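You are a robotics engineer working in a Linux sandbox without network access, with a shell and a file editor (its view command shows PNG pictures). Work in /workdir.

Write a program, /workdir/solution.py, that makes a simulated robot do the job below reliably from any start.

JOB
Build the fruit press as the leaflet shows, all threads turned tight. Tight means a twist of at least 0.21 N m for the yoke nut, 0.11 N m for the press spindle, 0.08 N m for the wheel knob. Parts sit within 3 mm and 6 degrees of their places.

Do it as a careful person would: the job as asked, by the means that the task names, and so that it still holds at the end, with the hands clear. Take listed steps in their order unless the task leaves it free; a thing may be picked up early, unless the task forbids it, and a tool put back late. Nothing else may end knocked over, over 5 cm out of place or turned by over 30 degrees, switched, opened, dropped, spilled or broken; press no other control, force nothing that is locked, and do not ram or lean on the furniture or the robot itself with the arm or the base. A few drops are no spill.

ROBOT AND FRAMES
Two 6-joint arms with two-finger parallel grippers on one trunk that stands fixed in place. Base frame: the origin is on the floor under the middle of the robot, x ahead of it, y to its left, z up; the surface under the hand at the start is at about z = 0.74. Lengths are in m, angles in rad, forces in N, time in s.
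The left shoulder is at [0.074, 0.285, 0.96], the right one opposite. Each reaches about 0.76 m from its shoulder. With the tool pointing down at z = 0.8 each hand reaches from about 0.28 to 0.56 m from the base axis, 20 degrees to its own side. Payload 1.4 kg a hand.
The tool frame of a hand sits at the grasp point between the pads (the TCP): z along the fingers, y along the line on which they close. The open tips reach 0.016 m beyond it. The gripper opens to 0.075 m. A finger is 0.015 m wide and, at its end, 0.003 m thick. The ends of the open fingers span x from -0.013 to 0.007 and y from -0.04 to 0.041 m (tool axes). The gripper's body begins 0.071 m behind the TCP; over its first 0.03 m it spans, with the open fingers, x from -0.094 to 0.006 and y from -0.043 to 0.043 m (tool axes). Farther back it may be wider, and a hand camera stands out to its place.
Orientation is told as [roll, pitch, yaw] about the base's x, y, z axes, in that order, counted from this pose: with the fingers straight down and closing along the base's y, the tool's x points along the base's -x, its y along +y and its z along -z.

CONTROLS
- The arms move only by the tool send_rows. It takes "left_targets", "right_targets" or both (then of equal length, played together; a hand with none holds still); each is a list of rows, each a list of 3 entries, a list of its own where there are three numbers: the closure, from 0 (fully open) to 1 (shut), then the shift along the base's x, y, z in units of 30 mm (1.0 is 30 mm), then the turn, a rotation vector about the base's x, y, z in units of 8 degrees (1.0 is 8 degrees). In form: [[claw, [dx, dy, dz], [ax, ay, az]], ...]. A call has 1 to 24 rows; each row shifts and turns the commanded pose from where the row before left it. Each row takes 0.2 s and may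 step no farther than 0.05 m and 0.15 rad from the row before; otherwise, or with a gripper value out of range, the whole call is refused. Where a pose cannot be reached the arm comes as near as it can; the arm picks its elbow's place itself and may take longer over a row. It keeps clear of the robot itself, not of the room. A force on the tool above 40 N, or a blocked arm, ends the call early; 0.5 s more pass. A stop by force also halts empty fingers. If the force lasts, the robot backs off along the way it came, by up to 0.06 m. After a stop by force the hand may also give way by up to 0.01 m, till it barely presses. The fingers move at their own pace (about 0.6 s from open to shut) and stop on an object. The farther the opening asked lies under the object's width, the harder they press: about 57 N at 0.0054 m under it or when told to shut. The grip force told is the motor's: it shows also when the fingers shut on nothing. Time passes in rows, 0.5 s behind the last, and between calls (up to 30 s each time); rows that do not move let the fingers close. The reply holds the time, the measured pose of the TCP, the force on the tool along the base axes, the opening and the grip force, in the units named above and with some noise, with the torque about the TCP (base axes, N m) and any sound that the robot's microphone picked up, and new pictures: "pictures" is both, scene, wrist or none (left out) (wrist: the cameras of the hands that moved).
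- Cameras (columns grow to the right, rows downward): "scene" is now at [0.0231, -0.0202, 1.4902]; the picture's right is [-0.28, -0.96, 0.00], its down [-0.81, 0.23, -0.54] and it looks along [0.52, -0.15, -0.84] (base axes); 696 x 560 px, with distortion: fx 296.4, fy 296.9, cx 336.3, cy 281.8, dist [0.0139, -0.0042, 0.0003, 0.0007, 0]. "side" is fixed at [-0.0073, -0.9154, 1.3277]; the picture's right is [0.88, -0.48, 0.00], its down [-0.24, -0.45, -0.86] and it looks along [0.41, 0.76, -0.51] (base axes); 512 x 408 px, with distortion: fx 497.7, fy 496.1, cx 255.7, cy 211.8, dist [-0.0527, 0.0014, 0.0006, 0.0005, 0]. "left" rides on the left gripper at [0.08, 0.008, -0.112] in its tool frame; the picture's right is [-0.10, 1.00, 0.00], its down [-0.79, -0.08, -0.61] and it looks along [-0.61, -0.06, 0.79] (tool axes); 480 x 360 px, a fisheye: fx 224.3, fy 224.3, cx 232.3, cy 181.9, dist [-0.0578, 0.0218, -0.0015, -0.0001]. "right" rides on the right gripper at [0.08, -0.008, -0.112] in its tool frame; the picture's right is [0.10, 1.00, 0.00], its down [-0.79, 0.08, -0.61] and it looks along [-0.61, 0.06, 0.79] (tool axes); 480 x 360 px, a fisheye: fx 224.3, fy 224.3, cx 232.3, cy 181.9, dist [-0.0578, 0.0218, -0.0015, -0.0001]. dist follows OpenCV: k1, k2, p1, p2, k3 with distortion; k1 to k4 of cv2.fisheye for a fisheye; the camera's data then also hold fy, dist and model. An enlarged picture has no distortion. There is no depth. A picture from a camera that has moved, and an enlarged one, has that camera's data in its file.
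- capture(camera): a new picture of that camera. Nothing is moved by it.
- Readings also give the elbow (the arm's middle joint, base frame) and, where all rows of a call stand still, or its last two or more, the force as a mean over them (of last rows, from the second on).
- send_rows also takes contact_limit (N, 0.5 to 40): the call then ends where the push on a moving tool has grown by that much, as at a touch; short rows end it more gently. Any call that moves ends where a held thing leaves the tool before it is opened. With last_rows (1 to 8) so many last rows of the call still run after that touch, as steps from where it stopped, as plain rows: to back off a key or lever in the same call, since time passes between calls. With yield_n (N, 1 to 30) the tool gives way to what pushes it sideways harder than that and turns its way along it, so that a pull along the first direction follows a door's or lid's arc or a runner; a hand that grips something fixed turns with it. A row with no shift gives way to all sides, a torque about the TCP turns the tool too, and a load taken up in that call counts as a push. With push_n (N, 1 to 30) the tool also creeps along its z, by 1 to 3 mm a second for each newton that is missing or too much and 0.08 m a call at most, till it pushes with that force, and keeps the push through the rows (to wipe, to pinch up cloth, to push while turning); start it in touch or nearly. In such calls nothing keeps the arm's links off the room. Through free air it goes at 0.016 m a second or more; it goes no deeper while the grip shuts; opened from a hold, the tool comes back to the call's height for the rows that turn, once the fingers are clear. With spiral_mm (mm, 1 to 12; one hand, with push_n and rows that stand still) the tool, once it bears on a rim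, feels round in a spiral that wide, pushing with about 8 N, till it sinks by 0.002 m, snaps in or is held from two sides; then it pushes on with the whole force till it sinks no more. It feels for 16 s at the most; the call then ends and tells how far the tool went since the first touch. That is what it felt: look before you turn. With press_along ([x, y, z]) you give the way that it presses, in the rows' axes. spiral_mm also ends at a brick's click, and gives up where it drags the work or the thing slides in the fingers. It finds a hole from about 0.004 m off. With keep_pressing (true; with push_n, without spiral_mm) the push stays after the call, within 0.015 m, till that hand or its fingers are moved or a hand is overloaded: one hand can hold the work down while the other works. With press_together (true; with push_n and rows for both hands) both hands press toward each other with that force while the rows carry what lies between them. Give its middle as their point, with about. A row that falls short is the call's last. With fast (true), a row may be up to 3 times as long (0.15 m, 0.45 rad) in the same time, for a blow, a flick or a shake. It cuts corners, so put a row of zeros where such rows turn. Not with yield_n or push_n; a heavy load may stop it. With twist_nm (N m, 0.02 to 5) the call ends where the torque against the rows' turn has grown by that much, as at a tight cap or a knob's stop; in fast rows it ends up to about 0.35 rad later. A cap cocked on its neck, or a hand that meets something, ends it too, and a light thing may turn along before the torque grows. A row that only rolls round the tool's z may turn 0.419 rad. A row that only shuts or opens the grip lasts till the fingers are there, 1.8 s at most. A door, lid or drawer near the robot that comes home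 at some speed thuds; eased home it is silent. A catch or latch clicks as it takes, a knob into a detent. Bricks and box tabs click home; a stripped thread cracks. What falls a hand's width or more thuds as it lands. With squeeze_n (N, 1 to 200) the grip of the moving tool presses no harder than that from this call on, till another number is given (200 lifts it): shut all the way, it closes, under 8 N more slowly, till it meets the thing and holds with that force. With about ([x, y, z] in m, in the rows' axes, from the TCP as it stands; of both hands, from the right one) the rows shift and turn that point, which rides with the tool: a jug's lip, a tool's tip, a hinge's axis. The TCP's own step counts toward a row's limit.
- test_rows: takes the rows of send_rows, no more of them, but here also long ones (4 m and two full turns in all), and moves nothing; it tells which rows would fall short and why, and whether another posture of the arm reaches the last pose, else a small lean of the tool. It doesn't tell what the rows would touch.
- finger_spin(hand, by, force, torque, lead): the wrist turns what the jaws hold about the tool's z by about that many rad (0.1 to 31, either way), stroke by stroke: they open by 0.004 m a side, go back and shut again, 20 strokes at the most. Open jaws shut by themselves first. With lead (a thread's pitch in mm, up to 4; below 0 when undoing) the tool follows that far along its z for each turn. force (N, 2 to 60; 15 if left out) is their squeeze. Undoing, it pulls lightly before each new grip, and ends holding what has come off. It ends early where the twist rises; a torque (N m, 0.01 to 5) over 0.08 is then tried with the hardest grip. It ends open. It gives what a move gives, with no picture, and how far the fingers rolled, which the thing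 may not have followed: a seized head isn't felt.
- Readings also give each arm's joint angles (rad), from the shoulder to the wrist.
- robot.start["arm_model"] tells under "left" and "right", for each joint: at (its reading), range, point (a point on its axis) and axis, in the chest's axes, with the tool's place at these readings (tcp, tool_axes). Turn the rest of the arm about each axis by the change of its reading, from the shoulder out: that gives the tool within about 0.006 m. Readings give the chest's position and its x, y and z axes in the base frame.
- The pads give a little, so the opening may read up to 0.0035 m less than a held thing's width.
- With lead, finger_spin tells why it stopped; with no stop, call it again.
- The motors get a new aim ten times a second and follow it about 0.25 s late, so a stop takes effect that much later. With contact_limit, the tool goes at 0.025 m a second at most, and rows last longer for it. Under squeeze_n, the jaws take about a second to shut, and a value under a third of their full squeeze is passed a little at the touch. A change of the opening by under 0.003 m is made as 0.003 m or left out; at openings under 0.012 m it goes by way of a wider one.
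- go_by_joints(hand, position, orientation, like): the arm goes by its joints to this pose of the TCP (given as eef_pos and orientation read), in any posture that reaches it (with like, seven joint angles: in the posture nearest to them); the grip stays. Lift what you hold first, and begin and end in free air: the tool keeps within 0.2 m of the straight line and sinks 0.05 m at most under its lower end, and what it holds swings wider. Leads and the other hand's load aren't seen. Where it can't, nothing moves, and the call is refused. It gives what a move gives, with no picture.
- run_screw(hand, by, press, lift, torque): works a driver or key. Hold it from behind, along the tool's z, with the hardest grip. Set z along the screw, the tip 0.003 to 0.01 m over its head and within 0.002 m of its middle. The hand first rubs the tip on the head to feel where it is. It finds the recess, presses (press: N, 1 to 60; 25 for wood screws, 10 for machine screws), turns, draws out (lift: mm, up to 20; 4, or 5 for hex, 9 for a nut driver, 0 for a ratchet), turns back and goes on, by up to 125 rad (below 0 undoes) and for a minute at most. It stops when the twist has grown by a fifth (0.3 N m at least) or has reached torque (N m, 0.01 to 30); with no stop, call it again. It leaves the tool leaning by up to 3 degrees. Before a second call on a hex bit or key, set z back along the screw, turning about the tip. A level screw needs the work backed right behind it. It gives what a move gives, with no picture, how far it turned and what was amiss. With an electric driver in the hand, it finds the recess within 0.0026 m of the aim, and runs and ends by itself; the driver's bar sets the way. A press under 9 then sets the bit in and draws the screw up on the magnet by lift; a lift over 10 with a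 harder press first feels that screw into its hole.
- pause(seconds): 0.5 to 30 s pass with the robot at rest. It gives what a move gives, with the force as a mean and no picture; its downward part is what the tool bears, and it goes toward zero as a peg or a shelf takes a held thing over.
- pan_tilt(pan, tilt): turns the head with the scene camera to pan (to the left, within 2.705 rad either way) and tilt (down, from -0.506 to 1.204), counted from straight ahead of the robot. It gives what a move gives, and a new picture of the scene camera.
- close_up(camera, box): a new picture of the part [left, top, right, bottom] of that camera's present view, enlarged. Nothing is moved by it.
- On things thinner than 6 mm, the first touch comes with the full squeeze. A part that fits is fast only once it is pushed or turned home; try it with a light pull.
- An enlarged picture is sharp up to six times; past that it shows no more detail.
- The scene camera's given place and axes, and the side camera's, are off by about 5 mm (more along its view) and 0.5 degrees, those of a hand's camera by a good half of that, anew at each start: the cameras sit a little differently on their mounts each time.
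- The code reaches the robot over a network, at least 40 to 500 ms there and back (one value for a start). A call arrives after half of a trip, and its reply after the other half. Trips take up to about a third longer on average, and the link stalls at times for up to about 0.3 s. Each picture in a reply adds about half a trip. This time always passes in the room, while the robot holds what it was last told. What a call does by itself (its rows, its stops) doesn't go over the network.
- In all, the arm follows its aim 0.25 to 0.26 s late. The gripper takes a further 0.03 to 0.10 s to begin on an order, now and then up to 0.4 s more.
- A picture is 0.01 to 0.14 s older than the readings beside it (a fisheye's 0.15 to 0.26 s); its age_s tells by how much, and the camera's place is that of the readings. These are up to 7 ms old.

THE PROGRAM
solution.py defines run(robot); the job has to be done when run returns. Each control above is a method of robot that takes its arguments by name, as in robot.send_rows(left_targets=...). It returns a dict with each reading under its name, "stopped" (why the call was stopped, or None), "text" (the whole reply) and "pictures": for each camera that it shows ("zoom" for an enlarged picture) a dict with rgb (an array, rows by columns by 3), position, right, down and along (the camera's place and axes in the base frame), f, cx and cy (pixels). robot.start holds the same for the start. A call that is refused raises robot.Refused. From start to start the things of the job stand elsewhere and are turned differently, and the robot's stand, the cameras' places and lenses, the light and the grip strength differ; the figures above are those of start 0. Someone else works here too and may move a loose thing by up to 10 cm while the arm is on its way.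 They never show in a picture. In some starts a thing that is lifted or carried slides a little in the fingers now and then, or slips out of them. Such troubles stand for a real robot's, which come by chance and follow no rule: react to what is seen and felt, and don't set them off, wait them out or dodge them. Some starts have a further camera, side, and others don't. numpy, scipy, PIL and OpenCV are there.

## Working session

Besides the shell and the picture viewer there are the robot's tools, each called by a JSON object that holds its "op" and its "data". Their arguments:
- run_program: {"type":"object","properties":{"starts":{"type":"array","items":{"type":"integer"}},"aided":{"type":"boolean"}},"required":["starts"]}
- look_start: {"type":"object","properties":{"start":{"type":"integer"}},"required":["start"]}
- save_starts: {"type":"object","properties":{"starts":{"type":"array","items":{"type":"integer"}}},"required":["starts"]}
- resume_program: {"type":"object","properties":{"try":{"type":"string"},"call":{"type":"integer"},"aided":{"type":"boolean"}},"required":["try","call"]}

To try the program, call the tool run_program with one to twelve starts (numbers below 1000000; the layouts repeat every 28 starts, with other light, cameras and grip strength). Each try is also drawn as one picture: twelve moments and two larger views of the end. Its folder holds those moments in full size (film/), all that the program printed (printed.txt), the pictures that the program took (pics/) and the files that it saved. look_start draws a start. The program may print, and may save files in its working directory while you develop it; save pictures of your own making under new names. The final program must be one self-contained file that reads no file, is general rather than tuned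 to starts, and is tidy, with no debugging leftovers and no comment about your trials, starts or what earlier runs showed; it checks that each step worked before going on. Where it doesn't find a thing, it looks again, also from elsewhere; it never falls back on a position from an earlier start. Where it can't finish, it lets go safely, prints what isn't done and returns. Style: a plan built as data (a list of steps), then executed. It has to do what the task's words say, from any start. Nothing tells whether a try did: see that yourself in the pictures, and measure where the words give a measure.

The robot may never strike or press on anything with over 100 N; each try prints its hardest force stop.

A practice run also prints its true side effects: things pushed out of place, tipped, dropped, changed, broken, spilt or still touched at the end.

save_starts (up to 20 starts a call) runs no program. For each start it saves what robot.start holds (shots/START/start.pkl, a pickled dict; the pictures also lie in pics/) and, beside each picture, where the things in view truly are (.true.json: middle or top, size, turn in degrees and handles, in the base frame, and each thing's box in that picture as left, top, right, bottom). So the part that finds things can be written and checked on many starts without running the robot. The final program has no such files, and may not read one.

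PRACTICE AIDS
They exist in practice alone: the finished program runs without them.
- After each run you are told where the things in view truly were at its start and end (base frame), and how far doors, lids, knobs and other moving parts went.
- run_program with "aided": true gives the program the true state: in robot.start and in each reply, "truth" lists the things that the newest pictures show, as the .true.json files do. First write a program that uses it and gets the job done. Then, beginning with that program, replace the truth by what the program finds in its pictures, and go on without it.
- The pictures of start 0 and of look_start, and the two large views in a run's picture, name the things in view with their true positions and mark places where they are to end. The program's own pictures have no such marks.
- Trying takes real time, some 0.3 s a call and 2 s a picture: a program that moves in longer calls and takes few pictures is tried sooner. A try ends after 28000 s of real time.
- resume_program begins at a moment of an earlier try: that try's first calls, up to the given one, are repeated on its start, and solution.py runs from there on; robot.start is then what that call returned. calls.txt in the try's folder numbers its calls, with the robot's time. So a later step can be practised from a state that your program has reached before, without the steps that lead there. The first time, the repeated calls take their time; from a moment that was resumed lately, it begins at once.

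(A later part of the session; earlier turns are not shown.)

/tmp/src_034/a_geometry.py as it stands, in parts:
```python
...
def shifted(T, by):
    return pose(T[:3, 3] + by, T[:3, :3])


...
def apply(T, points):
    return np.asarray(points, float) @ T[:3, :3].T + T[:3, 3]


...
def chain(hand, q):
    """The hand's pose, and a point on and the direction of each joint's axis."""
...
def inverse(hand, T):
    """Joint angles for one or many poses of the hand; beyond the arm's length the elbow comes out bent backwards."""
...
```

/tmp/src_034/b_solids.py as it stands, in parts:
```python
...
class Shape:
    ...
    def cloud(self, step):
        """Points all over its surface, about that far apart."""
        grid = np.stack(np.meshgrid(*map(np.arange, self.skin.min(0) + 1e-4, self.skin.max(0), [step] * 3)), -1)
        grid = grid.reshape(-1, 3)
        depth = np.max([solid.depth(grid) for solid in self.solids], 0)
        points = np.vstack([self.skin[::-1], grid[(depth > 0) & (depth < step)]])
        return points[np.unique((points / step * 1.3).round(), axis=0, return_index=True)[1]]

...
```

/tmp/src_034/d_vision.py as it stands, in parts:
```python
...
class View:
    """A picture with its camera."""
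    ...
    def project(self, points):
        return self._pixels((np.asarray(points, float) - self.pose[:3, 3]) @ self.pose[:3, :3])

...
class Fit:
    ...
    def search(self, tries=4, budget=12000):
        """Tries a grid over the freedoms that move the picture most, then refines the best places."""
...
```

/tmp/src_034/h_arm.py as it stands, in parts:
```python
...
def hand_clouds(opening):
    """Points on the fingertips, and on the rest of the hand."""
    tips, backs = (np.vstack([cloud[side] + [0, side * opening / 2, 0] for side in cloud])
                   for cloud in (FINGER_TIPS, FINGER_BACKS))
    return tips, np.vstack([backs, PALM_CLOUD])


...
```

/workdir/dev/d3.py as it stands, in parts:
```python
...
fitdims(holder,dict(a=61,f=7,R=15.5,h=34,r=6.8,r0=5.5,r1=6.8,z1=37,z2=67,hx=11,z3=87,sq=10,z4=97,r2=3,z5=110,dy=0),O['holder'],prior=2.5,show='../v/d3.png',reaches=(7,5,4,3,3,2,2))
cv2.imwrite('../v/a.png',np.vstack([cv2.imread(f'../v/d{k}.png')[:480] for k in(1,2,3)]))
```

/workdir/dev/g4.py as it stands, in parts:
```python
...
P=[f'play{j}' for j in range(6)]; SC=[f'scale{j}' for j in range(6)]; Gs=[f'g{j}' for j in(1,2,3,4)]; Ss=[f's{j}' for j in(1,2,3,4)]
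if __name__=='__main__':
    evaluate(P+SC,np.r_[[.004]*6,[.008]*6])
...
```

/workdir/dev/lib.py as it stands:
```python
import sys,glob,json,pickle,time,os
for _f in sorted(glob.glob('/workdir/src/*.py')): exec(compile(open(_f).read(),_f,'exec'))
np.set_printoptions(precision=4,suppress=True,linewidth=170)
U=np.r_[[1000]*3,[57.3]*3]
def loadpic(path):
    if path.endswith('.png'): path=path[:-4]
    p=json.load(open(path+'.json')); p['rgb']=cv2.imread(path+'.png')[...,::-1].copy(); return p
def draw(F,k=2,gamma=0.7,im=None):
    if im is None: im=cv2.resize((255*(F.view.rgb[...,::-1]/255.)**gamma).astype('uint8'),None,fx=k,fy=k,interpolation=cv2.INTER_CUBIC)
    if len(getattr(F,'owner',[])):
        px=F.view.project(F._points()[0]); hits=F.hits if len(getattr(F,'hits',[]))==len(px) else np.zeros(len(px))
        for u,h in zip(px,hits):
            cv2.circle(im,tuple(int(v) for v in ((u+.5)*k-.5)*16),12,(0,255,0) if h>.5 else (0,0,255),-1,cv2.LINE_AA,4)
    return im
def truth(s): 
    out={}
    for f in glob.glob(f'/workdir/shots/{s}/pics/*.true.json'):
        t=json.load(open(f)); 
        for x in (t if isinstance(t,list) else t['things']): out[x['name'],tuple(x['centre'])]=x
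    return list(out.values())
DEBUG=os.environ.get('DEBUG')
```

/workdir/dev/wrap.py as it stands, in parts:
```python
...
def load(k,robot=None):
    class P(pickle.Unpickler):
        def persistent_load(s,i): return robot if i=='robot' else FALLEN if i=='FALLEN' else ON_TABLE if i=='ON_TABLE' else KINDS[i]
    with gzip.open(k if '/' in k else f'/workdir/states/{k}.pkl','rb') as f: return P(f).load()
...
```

```bash
cd /workdir/dev; export OMP_NUM_THREADS=1 OPENBLAS_NUM_THREADS=1; cat > b1.py <<'E'
from lib import *
import re,collections
D=[x for f in sorted(glob.glob('../runs/035_*/probe.pkl')) for x in pickle.load(open(f,'rb'))]
print(len(D))
for k,v in collections.Counter(re.sub(r'(short by|turned by).*?(;|\))','',re.sub(r'^(left|right) ','',x[3]))[:150] for x in D).most_common(14): print(v,k)
for x in D[:14]: print(x[0],x[2][:3,3],x[3][:200])
E
python3 b1.py
```

```text
2000
921 every row is in reach
500 hand would fall short: row 3 (row 3: the arm would meet the robot's body;  no clear posture reaches the last pose from here)
179 hand would fall short: row 3 (row 3: the arm would meet the robot's body;  no clear posture reaches the last pose from here; it does with the tool 
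121 hand would fall short: row 1 (row 1: joint 4 at its end (1 is at the shoulder);  another posture of the arm reaches the last pose)
77 hand would fall short: row 2, 3 (row 2: the arm would meet the robot's body;  no clear posture reaches the last pose from here)
55 hand would fall short: row 1, 2 (row 1: joint 4 at its end (1 is at the shoulder);  another posture of the arm reaches the last pose)
43 hand would fall short: row 1, 2, 3 (row 1: joint 4 at its end (1 is at the shoulder);  no clear posture reaches the last pose from here)
41 hand would fall short: row 1, 3 (row 1: joint 4 at its end (1 is at the shoulder);  no clear posture reaches the last pose from here)
27 hand would fall short: row 1, 3 (row 1: joint 4 at its end (1 is at the shoulder);  no clear posture reaches the last pose from here; it does with the
13 hand would fall short: row 1, 2, 3 (row 1: joint 4 at its end (1 is at the shoulder);  another posture of the arm reaches the last pose)
5 hand would fall short: row 1 (row 1: joint 4 at its end (1 is at the shoulder);  no clear posture reaches the last pose from here; it does with the to
4 hand would fall short: row 1, 2, 3 (row 1: joint 4 at its end (1 is at the shoulder);  no clear posture reaches the last pose from here; it does with 
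4 hand would fall short: row 1, 2 (row 1: joint 4 at its end (1 is at the shoulder);  no clear posture reaches the last pose from here; it does with the
3 hand would fall short: row 2, 3 (row 2: the arm would meet the other arm;  no clear posture reaches the last pose from here; it does with the tool 
right [ 0.1561 -0.5481  0.9966] every row is in reach
right [ 0.2008 -0.2332  0.8469] right hand would fall short: row 3 (row 3: the arm would meet the robot's body; short by 0.019 m and 0.0 rad; no clear posture reaches the last pose from here)
left [0.1706 0.2923 0.8713] every row is in reach
right [ 0.2108 -0.0862  0.9257] every row is in reach
left [0.1118 0.2985 0.7844] left hand would fall short: row 3 (row 3: the arm would meet the robot's body; short by 0.101 m and 0.0 rad; no clear posture reaches the last pose from here)
right [ 0.0882 -0.0689  0.8036] right hand would fall short: row 3 (row 3: the arm would meet the robot's body; short by 0.101 m and 0.0 rad; no clear posture reaches the last pose from here)
left [0.19   0.1317 0.973 ] every row is in reach
right [ 0.2046 -0.4579  0.8992] every row is in reach
left [0.142  0.5448 0.7717] left hand would fall short: row 1, 2 (row 1: joint 4 at its end (1 is at the shoulder); short by 0.381 m and 1.047 rad; another posture of the arm reaches the last pose)
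right [ 0.0822 -0.4064  0.9087] every row is in reach
right [ 0.1402 -0.5728  0.923 ] every row is in reach
left [0.0974 0.0307 0.93  ] every row is in reach
left [0.1945 0.3012 1.0381] every row is in reach
left [0.1004 0.1252 1.0239] every row is in reach
```

```bash
cd /workdir/dev; export OMP_NUM_THREADS=1 OPENBLAS_NUM_THREADS=1; cat > b1.py <<'E'
from lib import *
import re,collections
D=[x for f in sorted(glob.glob('../runs/035_*/probe.pkl')) for x in pickle.load(open(f,'rb'))]
B=[];Fr=[]
for h,S,T,r in D:
    m=re.search(r"short: row 3 \(row 3: the arm would meet the robot's body; short by ([\d.]+) m and ([\d.]+)",r)
    w=(S-T)[:3,3]/.17
    if m and float(m[2])<.02 and float(m[1])<.165: B.append((h,shifted(T,w*float(m[1])),w,float(m[1])))
    elif r.startswith('every'): Fr.append((h,T))
def sd(P,c,half):
    q=np.abs(P-c)-half; return norm(np.maximum(q,0),axis=-1)+np.minimum(q.max(-1),0)
tips,rest=hand_clouds(.075); C=np.vstack([tips,rest])
if __name__=='__main__':
    print(len(B),len(Fr)); print(collections.Counter(round(b[3]*1000) for b in B).most_common(12))
    c,half=np.array([.06,0,.9]),np.array([.1,.42,.02])
    rows=[]
    for h,T,w,s in B:
        d=sd(apply(T,C),c,half); i=d.argmin(); rows.append(np.r_[d[i],C[i],apply(T,C[i])]*1000)
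    rows=np.array(rows); print(np.percentile(rows[:,0],[0,5,25,50,75,90,95,99,100]))
    fr=np.array([sd(apply(T,C),c,half).min() for h,T in Fr])*1000; print(np.percentile(fr,[0,1,5,25,50]))
    import matplotlib; matplotlib.use('Agg'); import matplotlib.pyplot as plt
    f,a=plt.subplots(2,3,figsize=(16,9)); a=a.ravel()
    for k,n in enumerate('hx hy hz X Y Z'.split()): a[k].scatter(rows[:,k+1],rows[:,0],s=6); a[k].set_title(n); a[k].grid()
    plt.tight_layout(); plt.savefig('../v/a.png',dpi=70)
E
python3 b1.py
```

```text
674 921
[(69, 12), (8, 11), (11, 10), (75, 9), (38, 9), (43, 9), (25, 9), (70, 9), (18, 9), (106, 9), (36, 8), (28, 8)]
[-19.9982 -19.9725 -19.4519  -4.5917  10.0544  23.0397  30.5729  46.4921  75.3914]
[-19.9984 -19.9894 -19.9327   0.201   28.9962]Traceback (most recent call last):
  File "/workdir/dev/b1.py", line 21, in <module>
    import matplotlib; matplotlib.use('Agg'); import matplotlib.pyplot as plt
    ^^^^^^^^^^^^^^^^^
ModuleNotFoundError: No module named 'matplotlib'
```

```bash
cd /workdir; python3 -c "
import cv2,numpy as np
a=cv2.resize(cv2.imread('start0/pics/000_side.png'),None,fx=1.6,fy=1.6,interpolation=cv2.INTER_CUBIC); b=cv2.imread('runs/034_start30/pics/008_scene.png'); b=cv2.resize(b,(int(696*a.shape[0]/560),a.shape[0]))
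cv2.imwrite('v/a.png',np.hstack([a,b]))"
```

```text
(no output)
```

View /workdir/v/a.png

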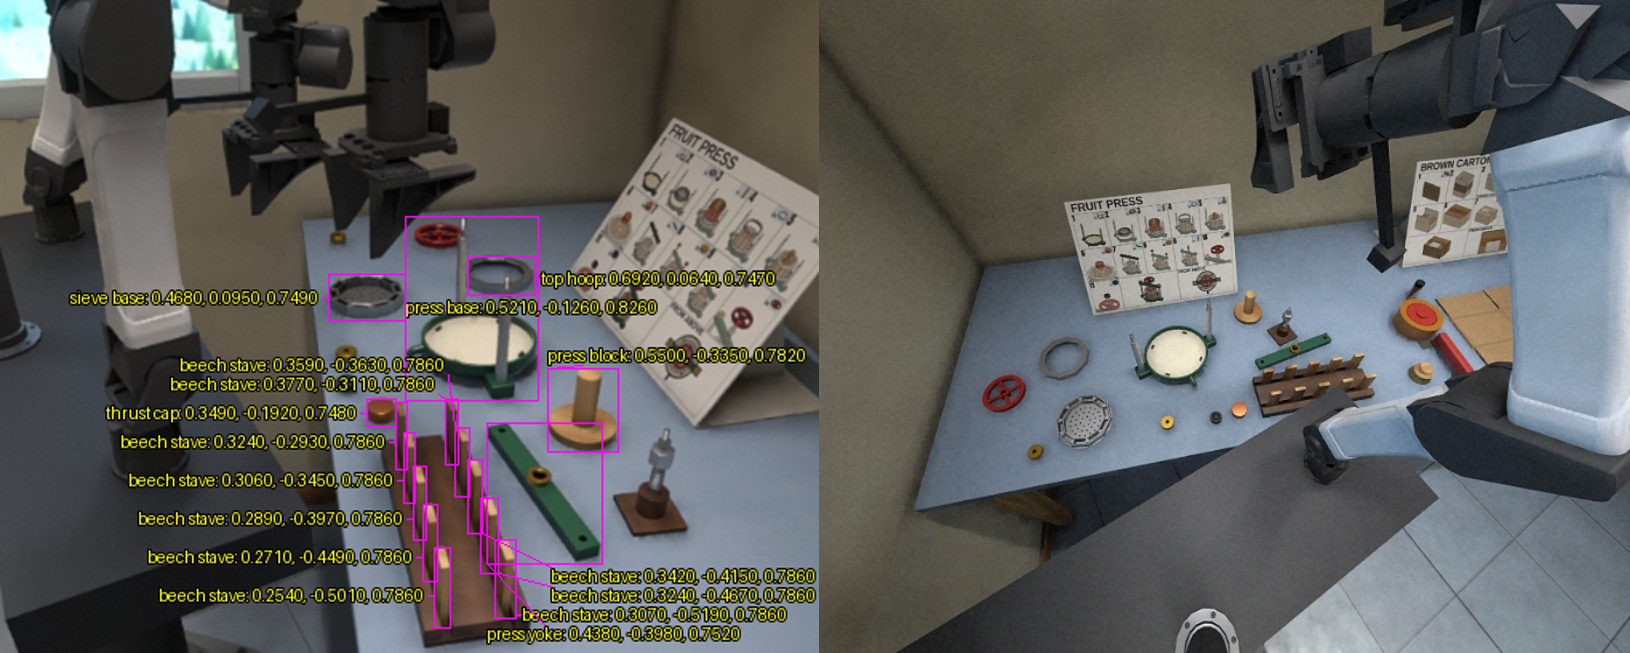

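```bash
cd /workdir/dev; export OMP_NUM_THREADS=1 OPENBLAS_NUM_THREADS=1; cat > b2.py <<'E'
from b1 import *
def scat(xs,ys,title,w=520,h=380,cols=None):
    im=np.full((h,w,3),255,np.uint8); x0,x1,y0,y1=min(xs),max(xs),min(ys),max(ys)
    f=lambda x,y:(int(45+(x-x0)/(x1-x0+1e-9)*(w-60)),int(h-25-(y-y0)/(y1-y0+1e-9)*(h-45)))
    for lo,hi,ax in((x0,x1,0),(y0,y1,1)):
        st=[s for s in(1,2,5,10,20,50,100,200) if (hi-lo)/s<11][0]
        for v in np.arange(np.ceil(lo/st)*st,hi,st):
            a,b=(f(v,y0),f(v,y1)) if ax==0 else (f(x0,v),f(x1,v)); cv2.line(im,a,b,(220,220,220)); cv2.putText(im,f'{v:.0f}',(a[0]-12,h-8) if ax==0 else (2,a[1]+4),0,.4,(0,0,0))
    for i,(x,y) in enumerate(zip(xs,ys)): cv2.circle(im,f(x,y),2,cols[i] if cols else (200,0,0),-1)
    cv2.putText(im,title,(60,14),0,.5,(0,0,200)); return im
if __name__=='__main__':
    c,half=np.array([.06,0,.9]),np.array([.1,.42,.02]); rows=[]
    for h,T,w,s in B:
        d=sd(apply(T,C),c,half); i=d.argmin(); rows.append(np.r_[d[i],C[i],apply(T,C[i]),T[:3,3]]*1000)
    rows=np.array(rows); rows[:,5]=abs(rows[:,5]); rows[:,8]=abs(rows[:,8])
    ims=[scat(rows[:,k+1],rows[:,0],n) for k,n in enumerate('hx hy hz X Y Z tX tY tZ'.split())]
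    cv2.imwrite('../v/a.png',np.vstack([np.hstack(ims[k:k+3]) for k in(0,3,6)]))
E
python3 b2.py
```

```text
(no output)
```

View /workdir/v/a.png

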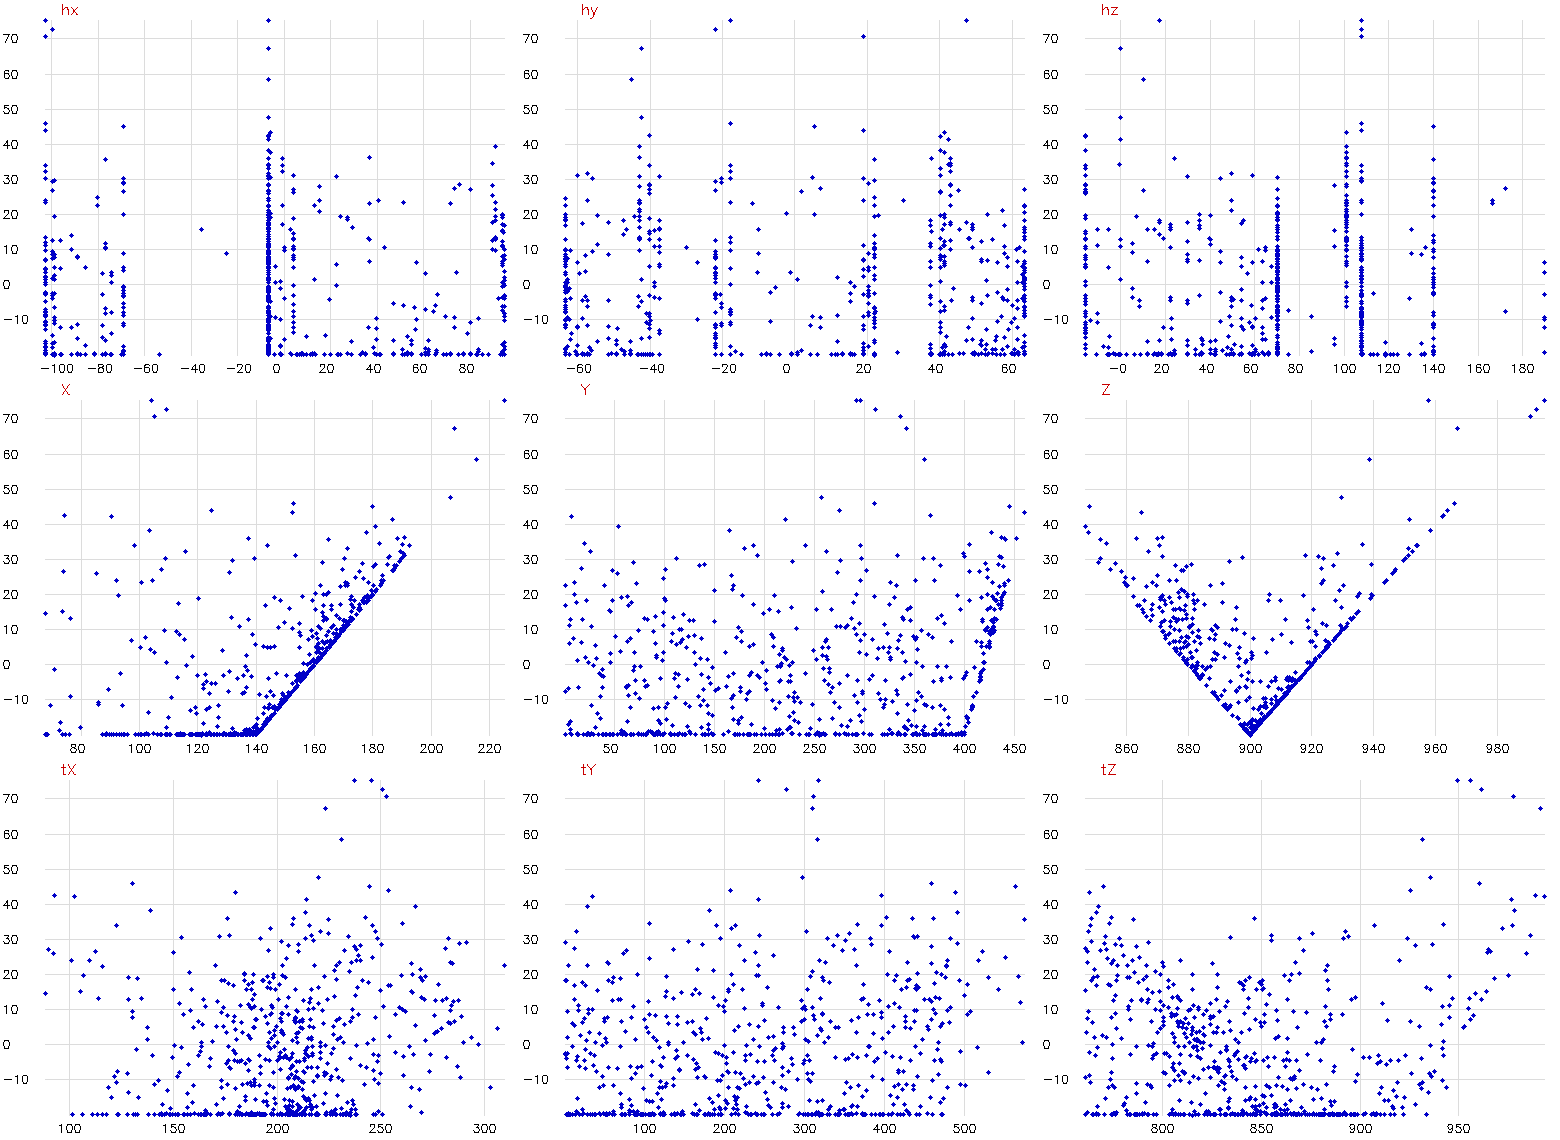

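```bash
cd /workdir/dev; export OMP_NUM_THREADS=1 OPENBLAS_NUM_THREADS=1; cat > b3.py <<'E'
from b1 import *
free=[T for h,T in Fr]+[b[1] for b in B]
c,half=np.array([.06,0,.9]),np.array([.1,.42,.02])
ims=[]
for z in range(-20,200,20):
    x,y=np.meshgrid(np.arange(-140,141,4),np.arange(-100,101,4)); P=np.c_[x.ravel(),y.ravel(),np.full(x.size,z)]*MM
    d=np.array([sd(apply(T,P),c,half) for T in free]); d=np.sort(d,0)[1].reshape(x.shape)*1000
    im=cv2.applyColorMap(np.clip((d+20)/70*255,0,255).astype('uint8'),cv2.COLORMAP_JET); im[d<-15]=255
    im=cv2.resize(im,None,fx=5,fy=5,interpolation=cv2.INTER_NEAREST)
    for p in C[np.abs(C[:,2]*1000-z)<5]*1000: cv2.circle(im,(int((p[0]+142)/4*5),int((p[1]+102)/4*5)),1,(0,0,0),-1)
    cv2.putText(im,f'z {z} max {d.max():.0f}',(5,15),0,.5,(0,0,0)); ims.append(im)
ims.append(ims[0]*0)
cv2.imwrite('../v/a.png',np.vstack([np.hstack(ims[k:k+4]) for k in(0,4,8)]))
E
python3 b3.py
```

```text
(no output)
```

View /workdir/v/a.png

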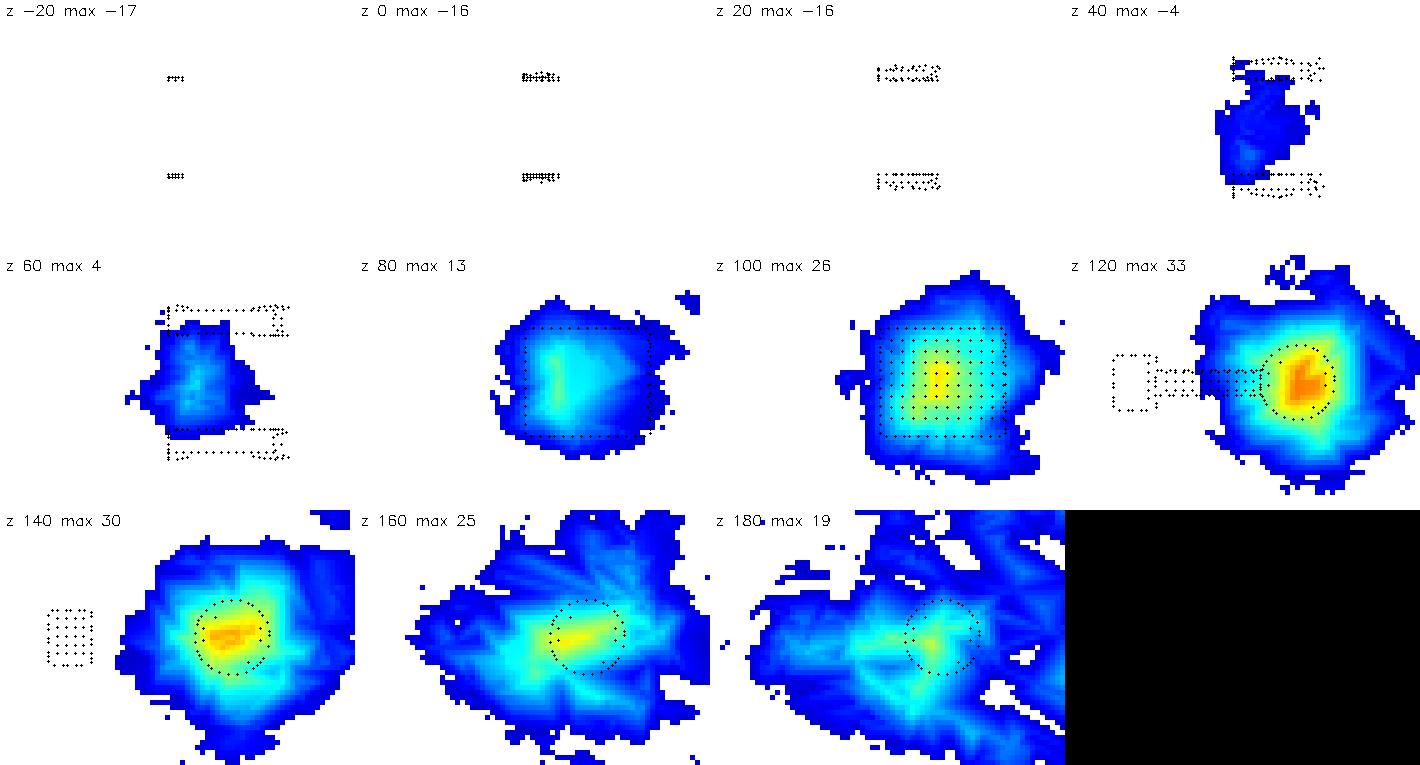

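```bash
cd /workdir/dev; export OMP_NUM_THREADS=1 OPENBLAS_NUM_THREADS=1; cat > b4.py <<'E'
from b2 import *
from scipy.optimize import least_squares
Cs=C[::2]; PB=np.array([apply(b[1],Cs) for b in B]).astype('f4'); PF=np.array([apply(T,Cs) for h,T in Fr]).astype('f4')
def dist(P,v):
    x1,y1,z0,z1=v; return sd(P,np.array([(x1-.3)/2,0,(z0+z1)/2]),np.array([(x1+.3)/2,y1,(z1-z0)/2]))
def res(v): return dist(PB,v[:4]).min(1)*1000-v[4]*1000
for v in ([.16,.42,.86,.89,.0],[.14,.4,.8,.88,0],[.15,.42,.9,.95,0]):
    r=least_squares(res,v,loss='cauchy',f_scale=4,diff_step=1e-3); print(r.x,r.cost,np.percentile(res(r.x),[0,5,25,50,75,95,100]),np.percentile(dist(PF,r.x[:4]).min(1)*1000,[0,1,5,10]))
    if 'best' not in dir() or r.cost<best.cost: best=r
rows=[]
for P in PB:
    d=dist(P,best.x[:4]); i=d.argmin(); rows.append(np.r_[d[i],Cs[i],P[i]]*1000)
rows=np.array(rows); rows[:,5]=abs(rows[:,5])
ims=[scat(rows[:,k+1],rows[:,0],n) for k,n in enumerate('hx hy hz X Y Z'.split())]
cv2.imwrite('../v/a.png',np.vstack([np.hstack(ims[k:k+3]) for k in(0,3)]))
E
python3 b4.py
```

```text
[ 0.213   0.483   0.7401  0.9108 -0.0485] 6604.540896737903 [-20.2928  -4.4245  -1.2319   0.5326   5.7173  59.7545 111.7865] [-58.4584 -49.9973 -45.3158 -40.7644]
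[ 0.2128  0.4829  0.7403  0.9106 -0.0484] 6604.646300932458 [-20.2929  -4.4242  -1.232    0.5331   5.7185  59.7689 111.8604] [-58.2825 -49.8193 -45.1378 -40.5864]
[0.3389 0.5248 0.9817 0.8975 0.0423] 353.7446398293563 [-0.1439 -0.1404 -0.1238 -0.0891 -0.0016  0.4309 22.8268] [42.1146 42.1159 42.1226 42.1321]
```

View /workdir/v/a.png

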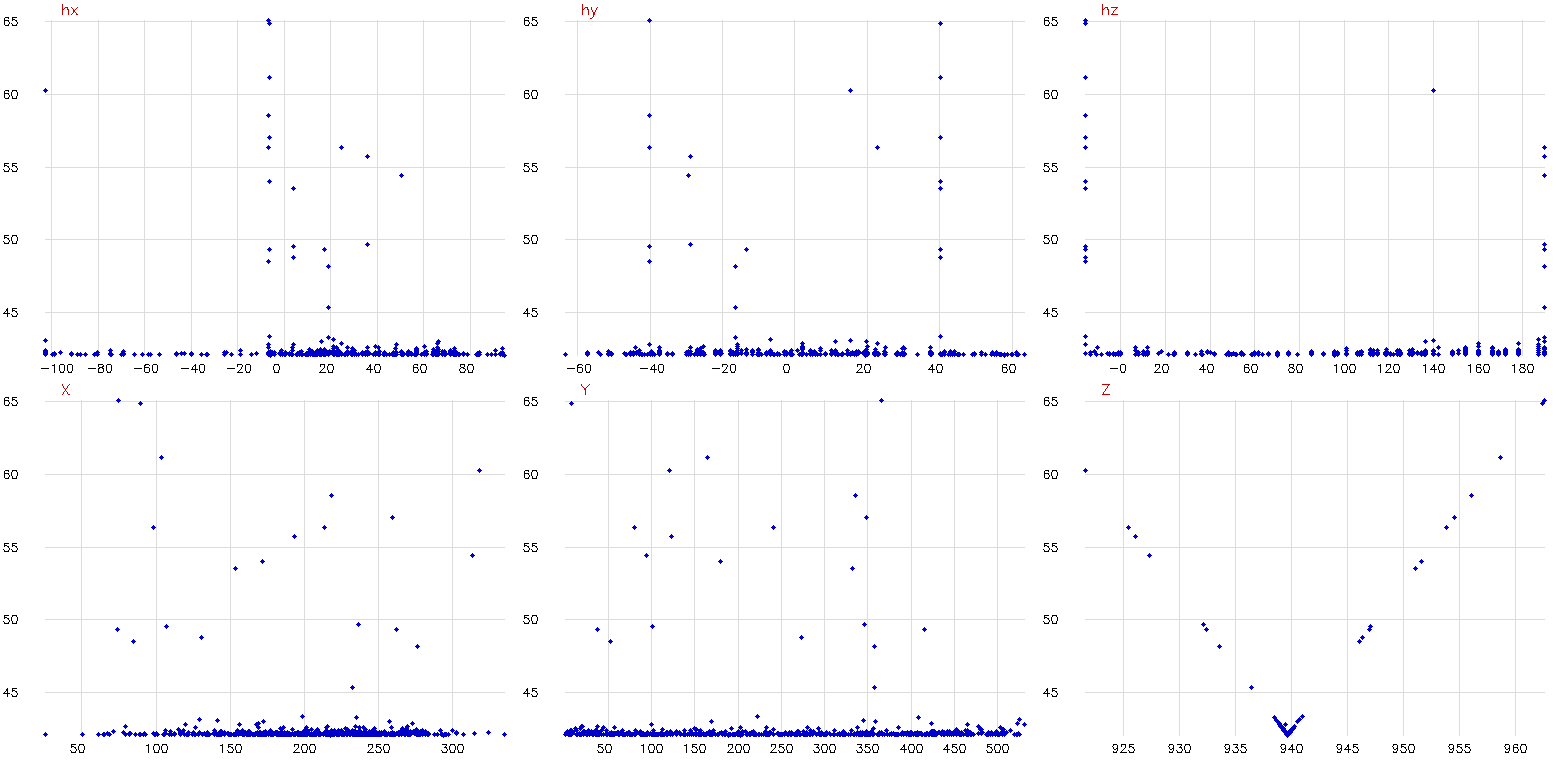

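```bash
cd /workdir/dev; export OMP_NUM_THREADS=1 OPENBLAS_NUM_THREADS=1; cat > b3.py <<'E'
from b1 import *
free=[T for h,T in Fr]+[b[1] for b in B]
parts={'palm':PALM.cloud(5*MM),'camera':CAMERA.cloud(5*MM),'fing':C[C[:,2]<.068]}
rows=[]
for name,c in parts.items():
    P=np.vstack([apply(T,c) for T in free])*1000; ims=[]
    for lo,hi in((0,200),(260,340),(380,420)):
        Q=P[(abs(P[:,1])>lo)&(abs(P[:,1])<hi)]
        H=np.histogram2d(Q[:,2],Q[:,0],(np.arange(760,1060,3),np.arange(20,260,3)))[0][::-1]
        im=cv2.applyColorMap(np.clip(np.log1p(H)*50,0,255).astype('uint8'),cv2.COLORMAP_JET); im[H==0]=255; im=cv2.resize(im,None,fx=4,fy=4,interpolation=0)
        for x in range(40,260,20): cv2.line(im,(int((x-20)/3*4),0),(int((x-20)/3*4),400),(128,128,128)); cv2.putText(im,str(x),(int((x-20)/3*4)-10,390),0,.3,(0,0,0))
        for z in range(780,1060,20): cv2.line(im,(0,int((1057-z)/3*4)),(400,int((1057-z)/3*4)),(128,128,128)); cv2.putText(im,str(z),(0,int((1057-z)/3*4)),0,.3,(0,0,0))
        cv2.putText(im,f'{name} {lo}-{hi}',(40,12),0,.5,(0,0,0)); ims.append(im)
    Q=P[(P[:,2]>870)&(P[:,2]<900)]; H=np.histogram2d(abs(Q[:,1]),Q[:,0],(np.arange(240,540,3),np.arange(20,260,3)))[0][::-1]
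    im=cv2.applyColorMap(np.clip(np.log1p(H)*50,0,255).astype('uint8'),cv2.COLORMAP_JET); im[H==0]=255; im=cv2.resize(im,None,fx=4,fy=4,interpolation=0)
    for x in range(40,260,20): cv2.line(im,(int((x-20)/3*4),0),(int((x-20)/3*4),400),(128,128,128))
    for z in range(260,540,20): cv2.line(im,(0,int((537-z)/3*4)),(400,int((537-z)/3*4)),(128,128,128)); cv2.putText(im,str(z),(0,int((537-z)/3*4)),0,.3,(0,0,0))
    rows.append(np.hstack(ims+[im]))
cv2.imwrite('../v/a.png',np.vstack(rows))
E
python3 b3.py
```

```text
(no output)
```

View /workdir/v/a.png

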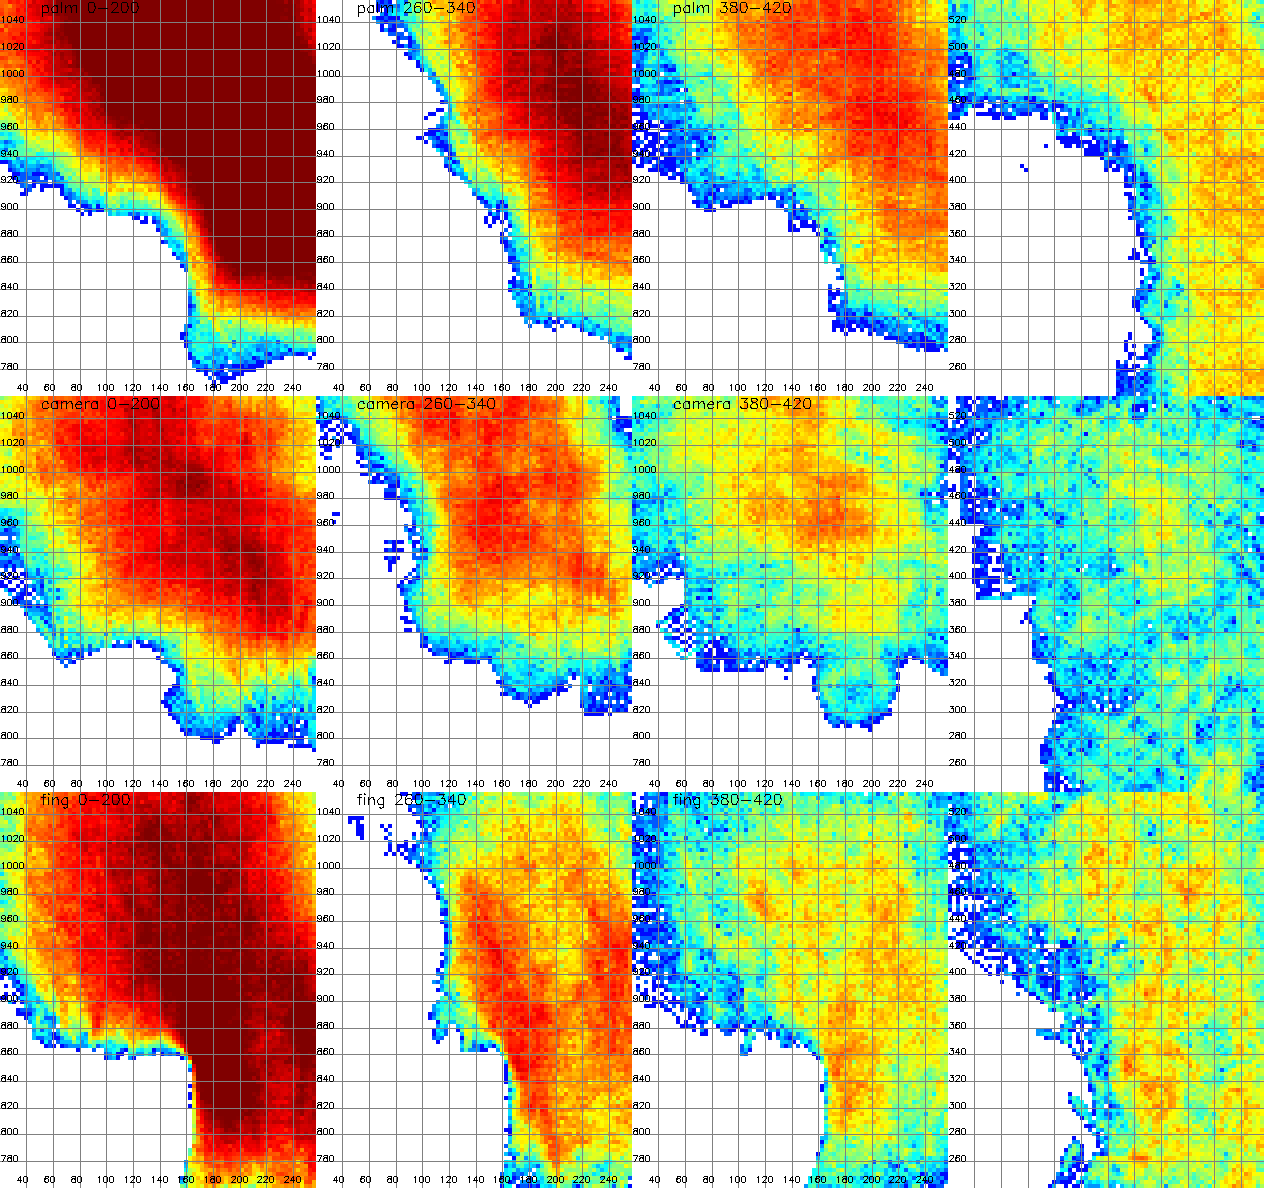

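```bash
cd /workdir/dev; export OMP_NUM_THREADS=1 OPENBLAS_NUM_THREADS=1; cat > b4.py <<'E'
from b2 import *
from scipy.optimize import least_squares
Cs=C[~((C[:,0]<-.008)&(C[:,2]>.1))][::2]; PB=np.array([apply(b[1],Cs) for b in B]).astype('f4'); PF=np.array([apply(T,Cs) for h,T in Fr]).astype('f4')
def dist(P,v):
    x1,y1,z1,r=v; a=sd(P,np.array([(x1-.3)/2,0,z1-.5]),np.array([(x1+.3)/2,y1,.5]))
    return np.minimum(a,np.hypot(P[...,0]-.06,abs(P[...,1])-.3)-r+np.maximum(P[...,2]-1.0,0))
def res(v): return dist(PB,v[:4]).min(1)*1000
best=r=least_squares(res,[.16,.46,.86,.05],loss='cauchy',f_scale=3,diff_step=1e-3); print(r.x,r.cost,np.percentile(res(r.x),[0,5,25,50,75,95,100]),np.percentile(dist(PF,r.x[:4]).min(1)*1000,[0,1,5,10]))
rows=[]
for P in PB:
    d=dist(P,best.x[:4]); i=d.argmin(); rows.append(np.r_[d[i],Cs[i],P[i]]*1000)
rows=np.array(rows); rows[:,5]=abs(rows[:,5])
ims=[scat(rows[:,k+1],rows[:,0],n) for k,n in enumerate('hx hy hz X Y Z'.split())]
cv2.imwrite('../v/a.png',np.vstack([np.hstack(ims[k:k+3]) for k in(0,3)]))
E
python3 b4.py
```

```text
[0.1647 0.4349 0.8617 0.0633] 4083.7346672283365 [-18.4209  -4.6893  -1.3158   0.3116   3.3455  67.7416 106.6179] [-16.503   -7.6348   1.1405   5.973 ]
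```

View /workdir/v/a.png

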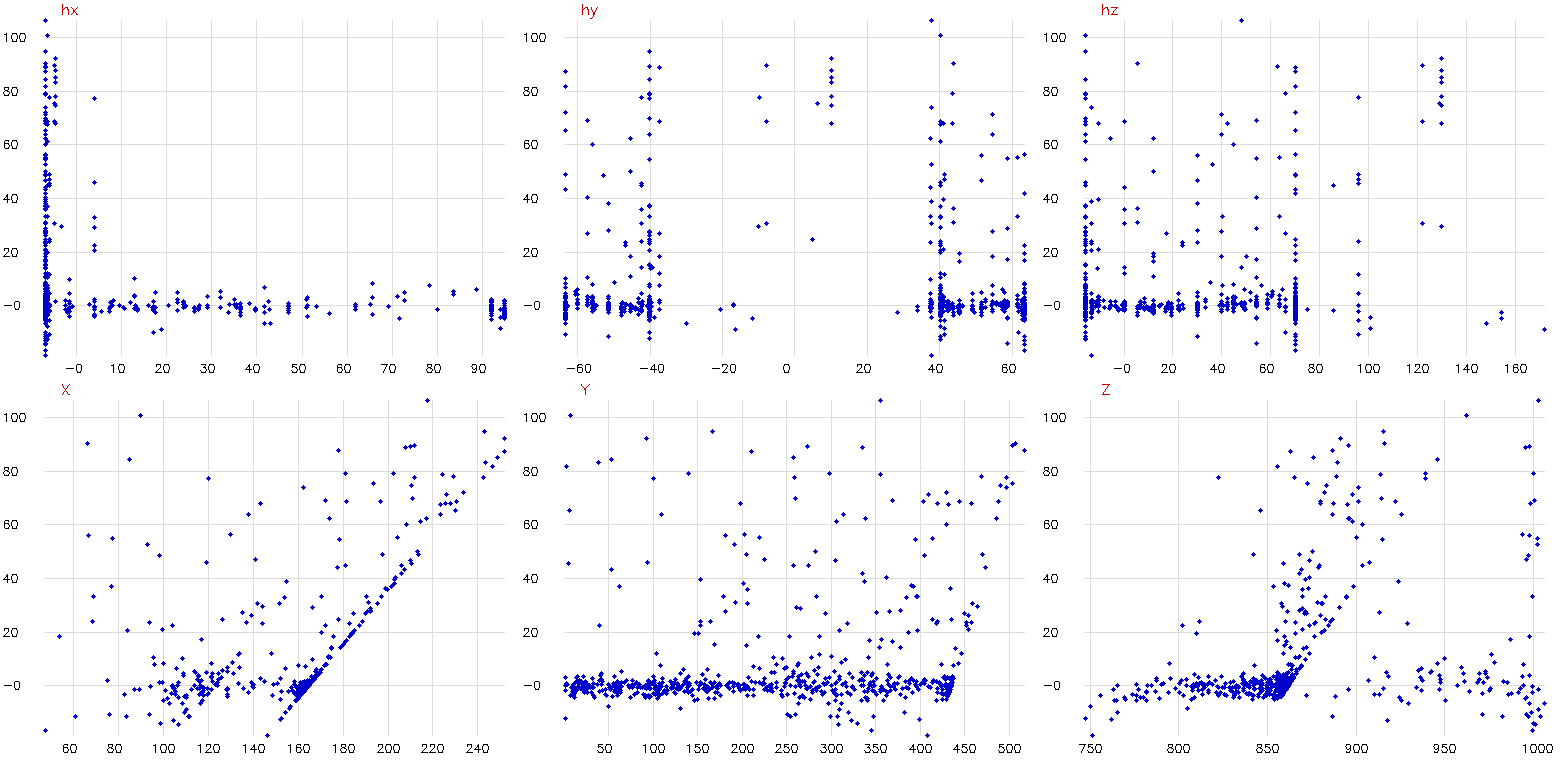

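```bash
cd /workdir/dev; export OMP_NUM_THREADS=1 OPENBLAS_NUM_THREADS=1; cat > b5.py <<'E'
from b2 import *
from scipy.optimize import least_squares
Cs=C[~((C[:,0]<-.008)&(C[:,2]>.1))][::2]; Cam=CAMERA.cloud(6*MM)
def body(P,v=(.1647,.435,.862)):
    x1,y1,z1=v; return sd(P,np.array([(x1-.3)/2,0,z1-.5]),np.array([(x1+.3)/2,y1,.5]))
def seg(P,a,b):
    t=((P-a)@(b-a)/norm(b-a)**2).clip(0,1); return norm(P-a-np.outer(t,b-a),axis=1)
rows=[]
for h,T,w,s in B+[(h,T,None,None) for h,T in Fr]:
    _,pts,ax=chain(h,inverse(h,T)); H,K=apply(T,Cs),apply(T,Cam); lo=SHOULDER[h]-UP*.1
    rows.append([body(H).min(),body(K).min(),seg(H,lo,SHOULDER[h]).min(),seg(K,lo,SHOULDER[h]).min(),seg(H,pts[1],pts[2]).min(),seg(K,pts[1],pts[2]).min(),
       np.hypot(H[:,0],H[:,1]).min(),np.hypot(K[:,0],K[:,1]).min(),w is not None])
R=np.array(rows)*1000; b=R[:,-1]>0; names='hand-body cam-body hand-base cam-base hand-upper cam-upper hand-mast cam-mast'.split()
for k,n in enumerate(names): print(n,'free',np.percentile(R[~b,k],[0,1,3,10]).round(),'bound',np.percentile(R[b,k],[0,1,3,10,20]).round())
out=b&(R[:,0]>6); print(out.sum()); out2=out&(R[:,1]>8); print(out2.sum()); print(R[out2][:40,:-1].round().astype(int))
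print(np.histogram(R[out,1],np.arange(-20,40,4)))
E
python3 b5.py
```

```text
hand-body free [-14.  -1.   2.  10.] bound [-18.  -6.  -5.  -3.  -1.]
cam-body free [-13.   5.  26.  66.] bound [-21. -11.  -6.  15.  37.]
hand-base free [60. 64. 71. 90.] bound [ 50.  58.  63.  69. 101.]
cam-base free [39. 60. 69. 94.] bound [28. 41. 47. 58. 71.]
hand-upper free [42. 50. 55. 74.] bound [37. 45. 48. 52. 91.]
cam-upper free [23. 38. 44. 62.] bound [20. 25. 29. 40. 56.]
hand-mast free [ 0. 13. 35. 75.] bound [  1.  41. 100. 146. 166.]
cam-mast free [  1.  33.  65. 108.] bound [ 44.  70.  95. 148. 187.]
196
167
[[ 44 164  74 112  69  26 192 222]
 [ 36  44 154  57 134  39 387 313]
 [  7 114 100  40  82  28 295 336]
 [ 64  60 145  58 125  42 309 253]
 [ 63 192  86 104  70  28 290 293]
 [ 62  71 156  59 137  39 416 346]
 [ 84 175 285 276 245 248   8  64]
 [ 43 162  65  99  50  76 250 197]
 [ 33 142 122  65 104  29 265 317]
 [ 54 174  68 139  50 123 299 383]
 [ 22  47 141  49 121  38 422 352]
 [ 71 194  73  96  53  20 318 290]
 [ 43  77  77  59  57  50 263 200]
 [ 26 141  62 123  48 100 254 348]
 [ 33 141  71 144  51 126 346 352]
 [ 38 152  68  89  50  73 191 288]
 [ 66 180  67 141  50 109 324 384]
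 [  8  50 129  52 125  40 360 287]
 [ 39  90 164  65 144  46 226 258]
 [ 68 192  65 134  49 117 316 269]
 [ 73 193  83  95  63  23 122 207]
 [ 54 156 138  66 119  36 409 315]
 [ 14 108 109  46  95  26 328 330]
 [ 46  91  62  86  46  72 203 309]
 [ 30 139  63  95  49  81 317 266]
 [ 37 109 157  61 138  42 376 308]
 [ 15 117  68 103  49  89 363 292]
 [ 50  82 133  43 114  26 329 335]
 [ 16  98  70 103  53  86 237 143]
 [ 26 104 156  60 136  41 426 331]
 [ 21 135  62 104  52  89 328 285]
 [  7 130  82  93  64  76 146 245]
 [ 66 189  83  93  63  30 344 267]
 [ 84 211  68 140  49  96 258 199]
 [ 72 194  68 137  50 120 162 144]
 [ 47  64 129  38 109  24 347 337]
 [ 52 126 116  44  97  29 229 276]
 [ 19  75 163  63 143  43 211 238]
 [ 74  88 157  60 139  41 427 355]
 [ 83 104 118  55 105  40 368 310]]
(array([ 2,  1,  7, 10,  8,  0,  0,  2,  2,  0,  0,  1,  1,  1]), array([-20, -16, -12,  -8,  -4,   0,   4,   8,  12,  16,  20,  24,  28,  32,  36]))
```

```bash
cd /workdir/dev; export OMP_NUM_THREADS=1 OPENBLAS_NUM_THREADS=1; cat > b6.py <<'E'
from lib import *
v=View(loadpic('../runs/034_start30/pics/008_scene.png')); im=cv2.resize((255*(v.rgb[...,::-1]/255.)**.6).astype('uint8'),None,fx=2,fy=2,interpolation=cv2.INTER_CUBIC)
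for (x,y,z),c in(((.16,.42,.92),(0,0,255)),((.16,.43,.857),(0,255,0))):
    for a,b in(((x,y,z),(x,-y,z)),((x,-y,z),(-.04,-y,z))):
        for p in v.project(np.linspace(a,b,60)): cv2.circle(im,tuple(int(k) for k in (p+.5)*2),1,c,-1)
cv2.imwrite('../v/a.png',im[400:,:])
E
python3 b6.py
```

```text
(no output)
```

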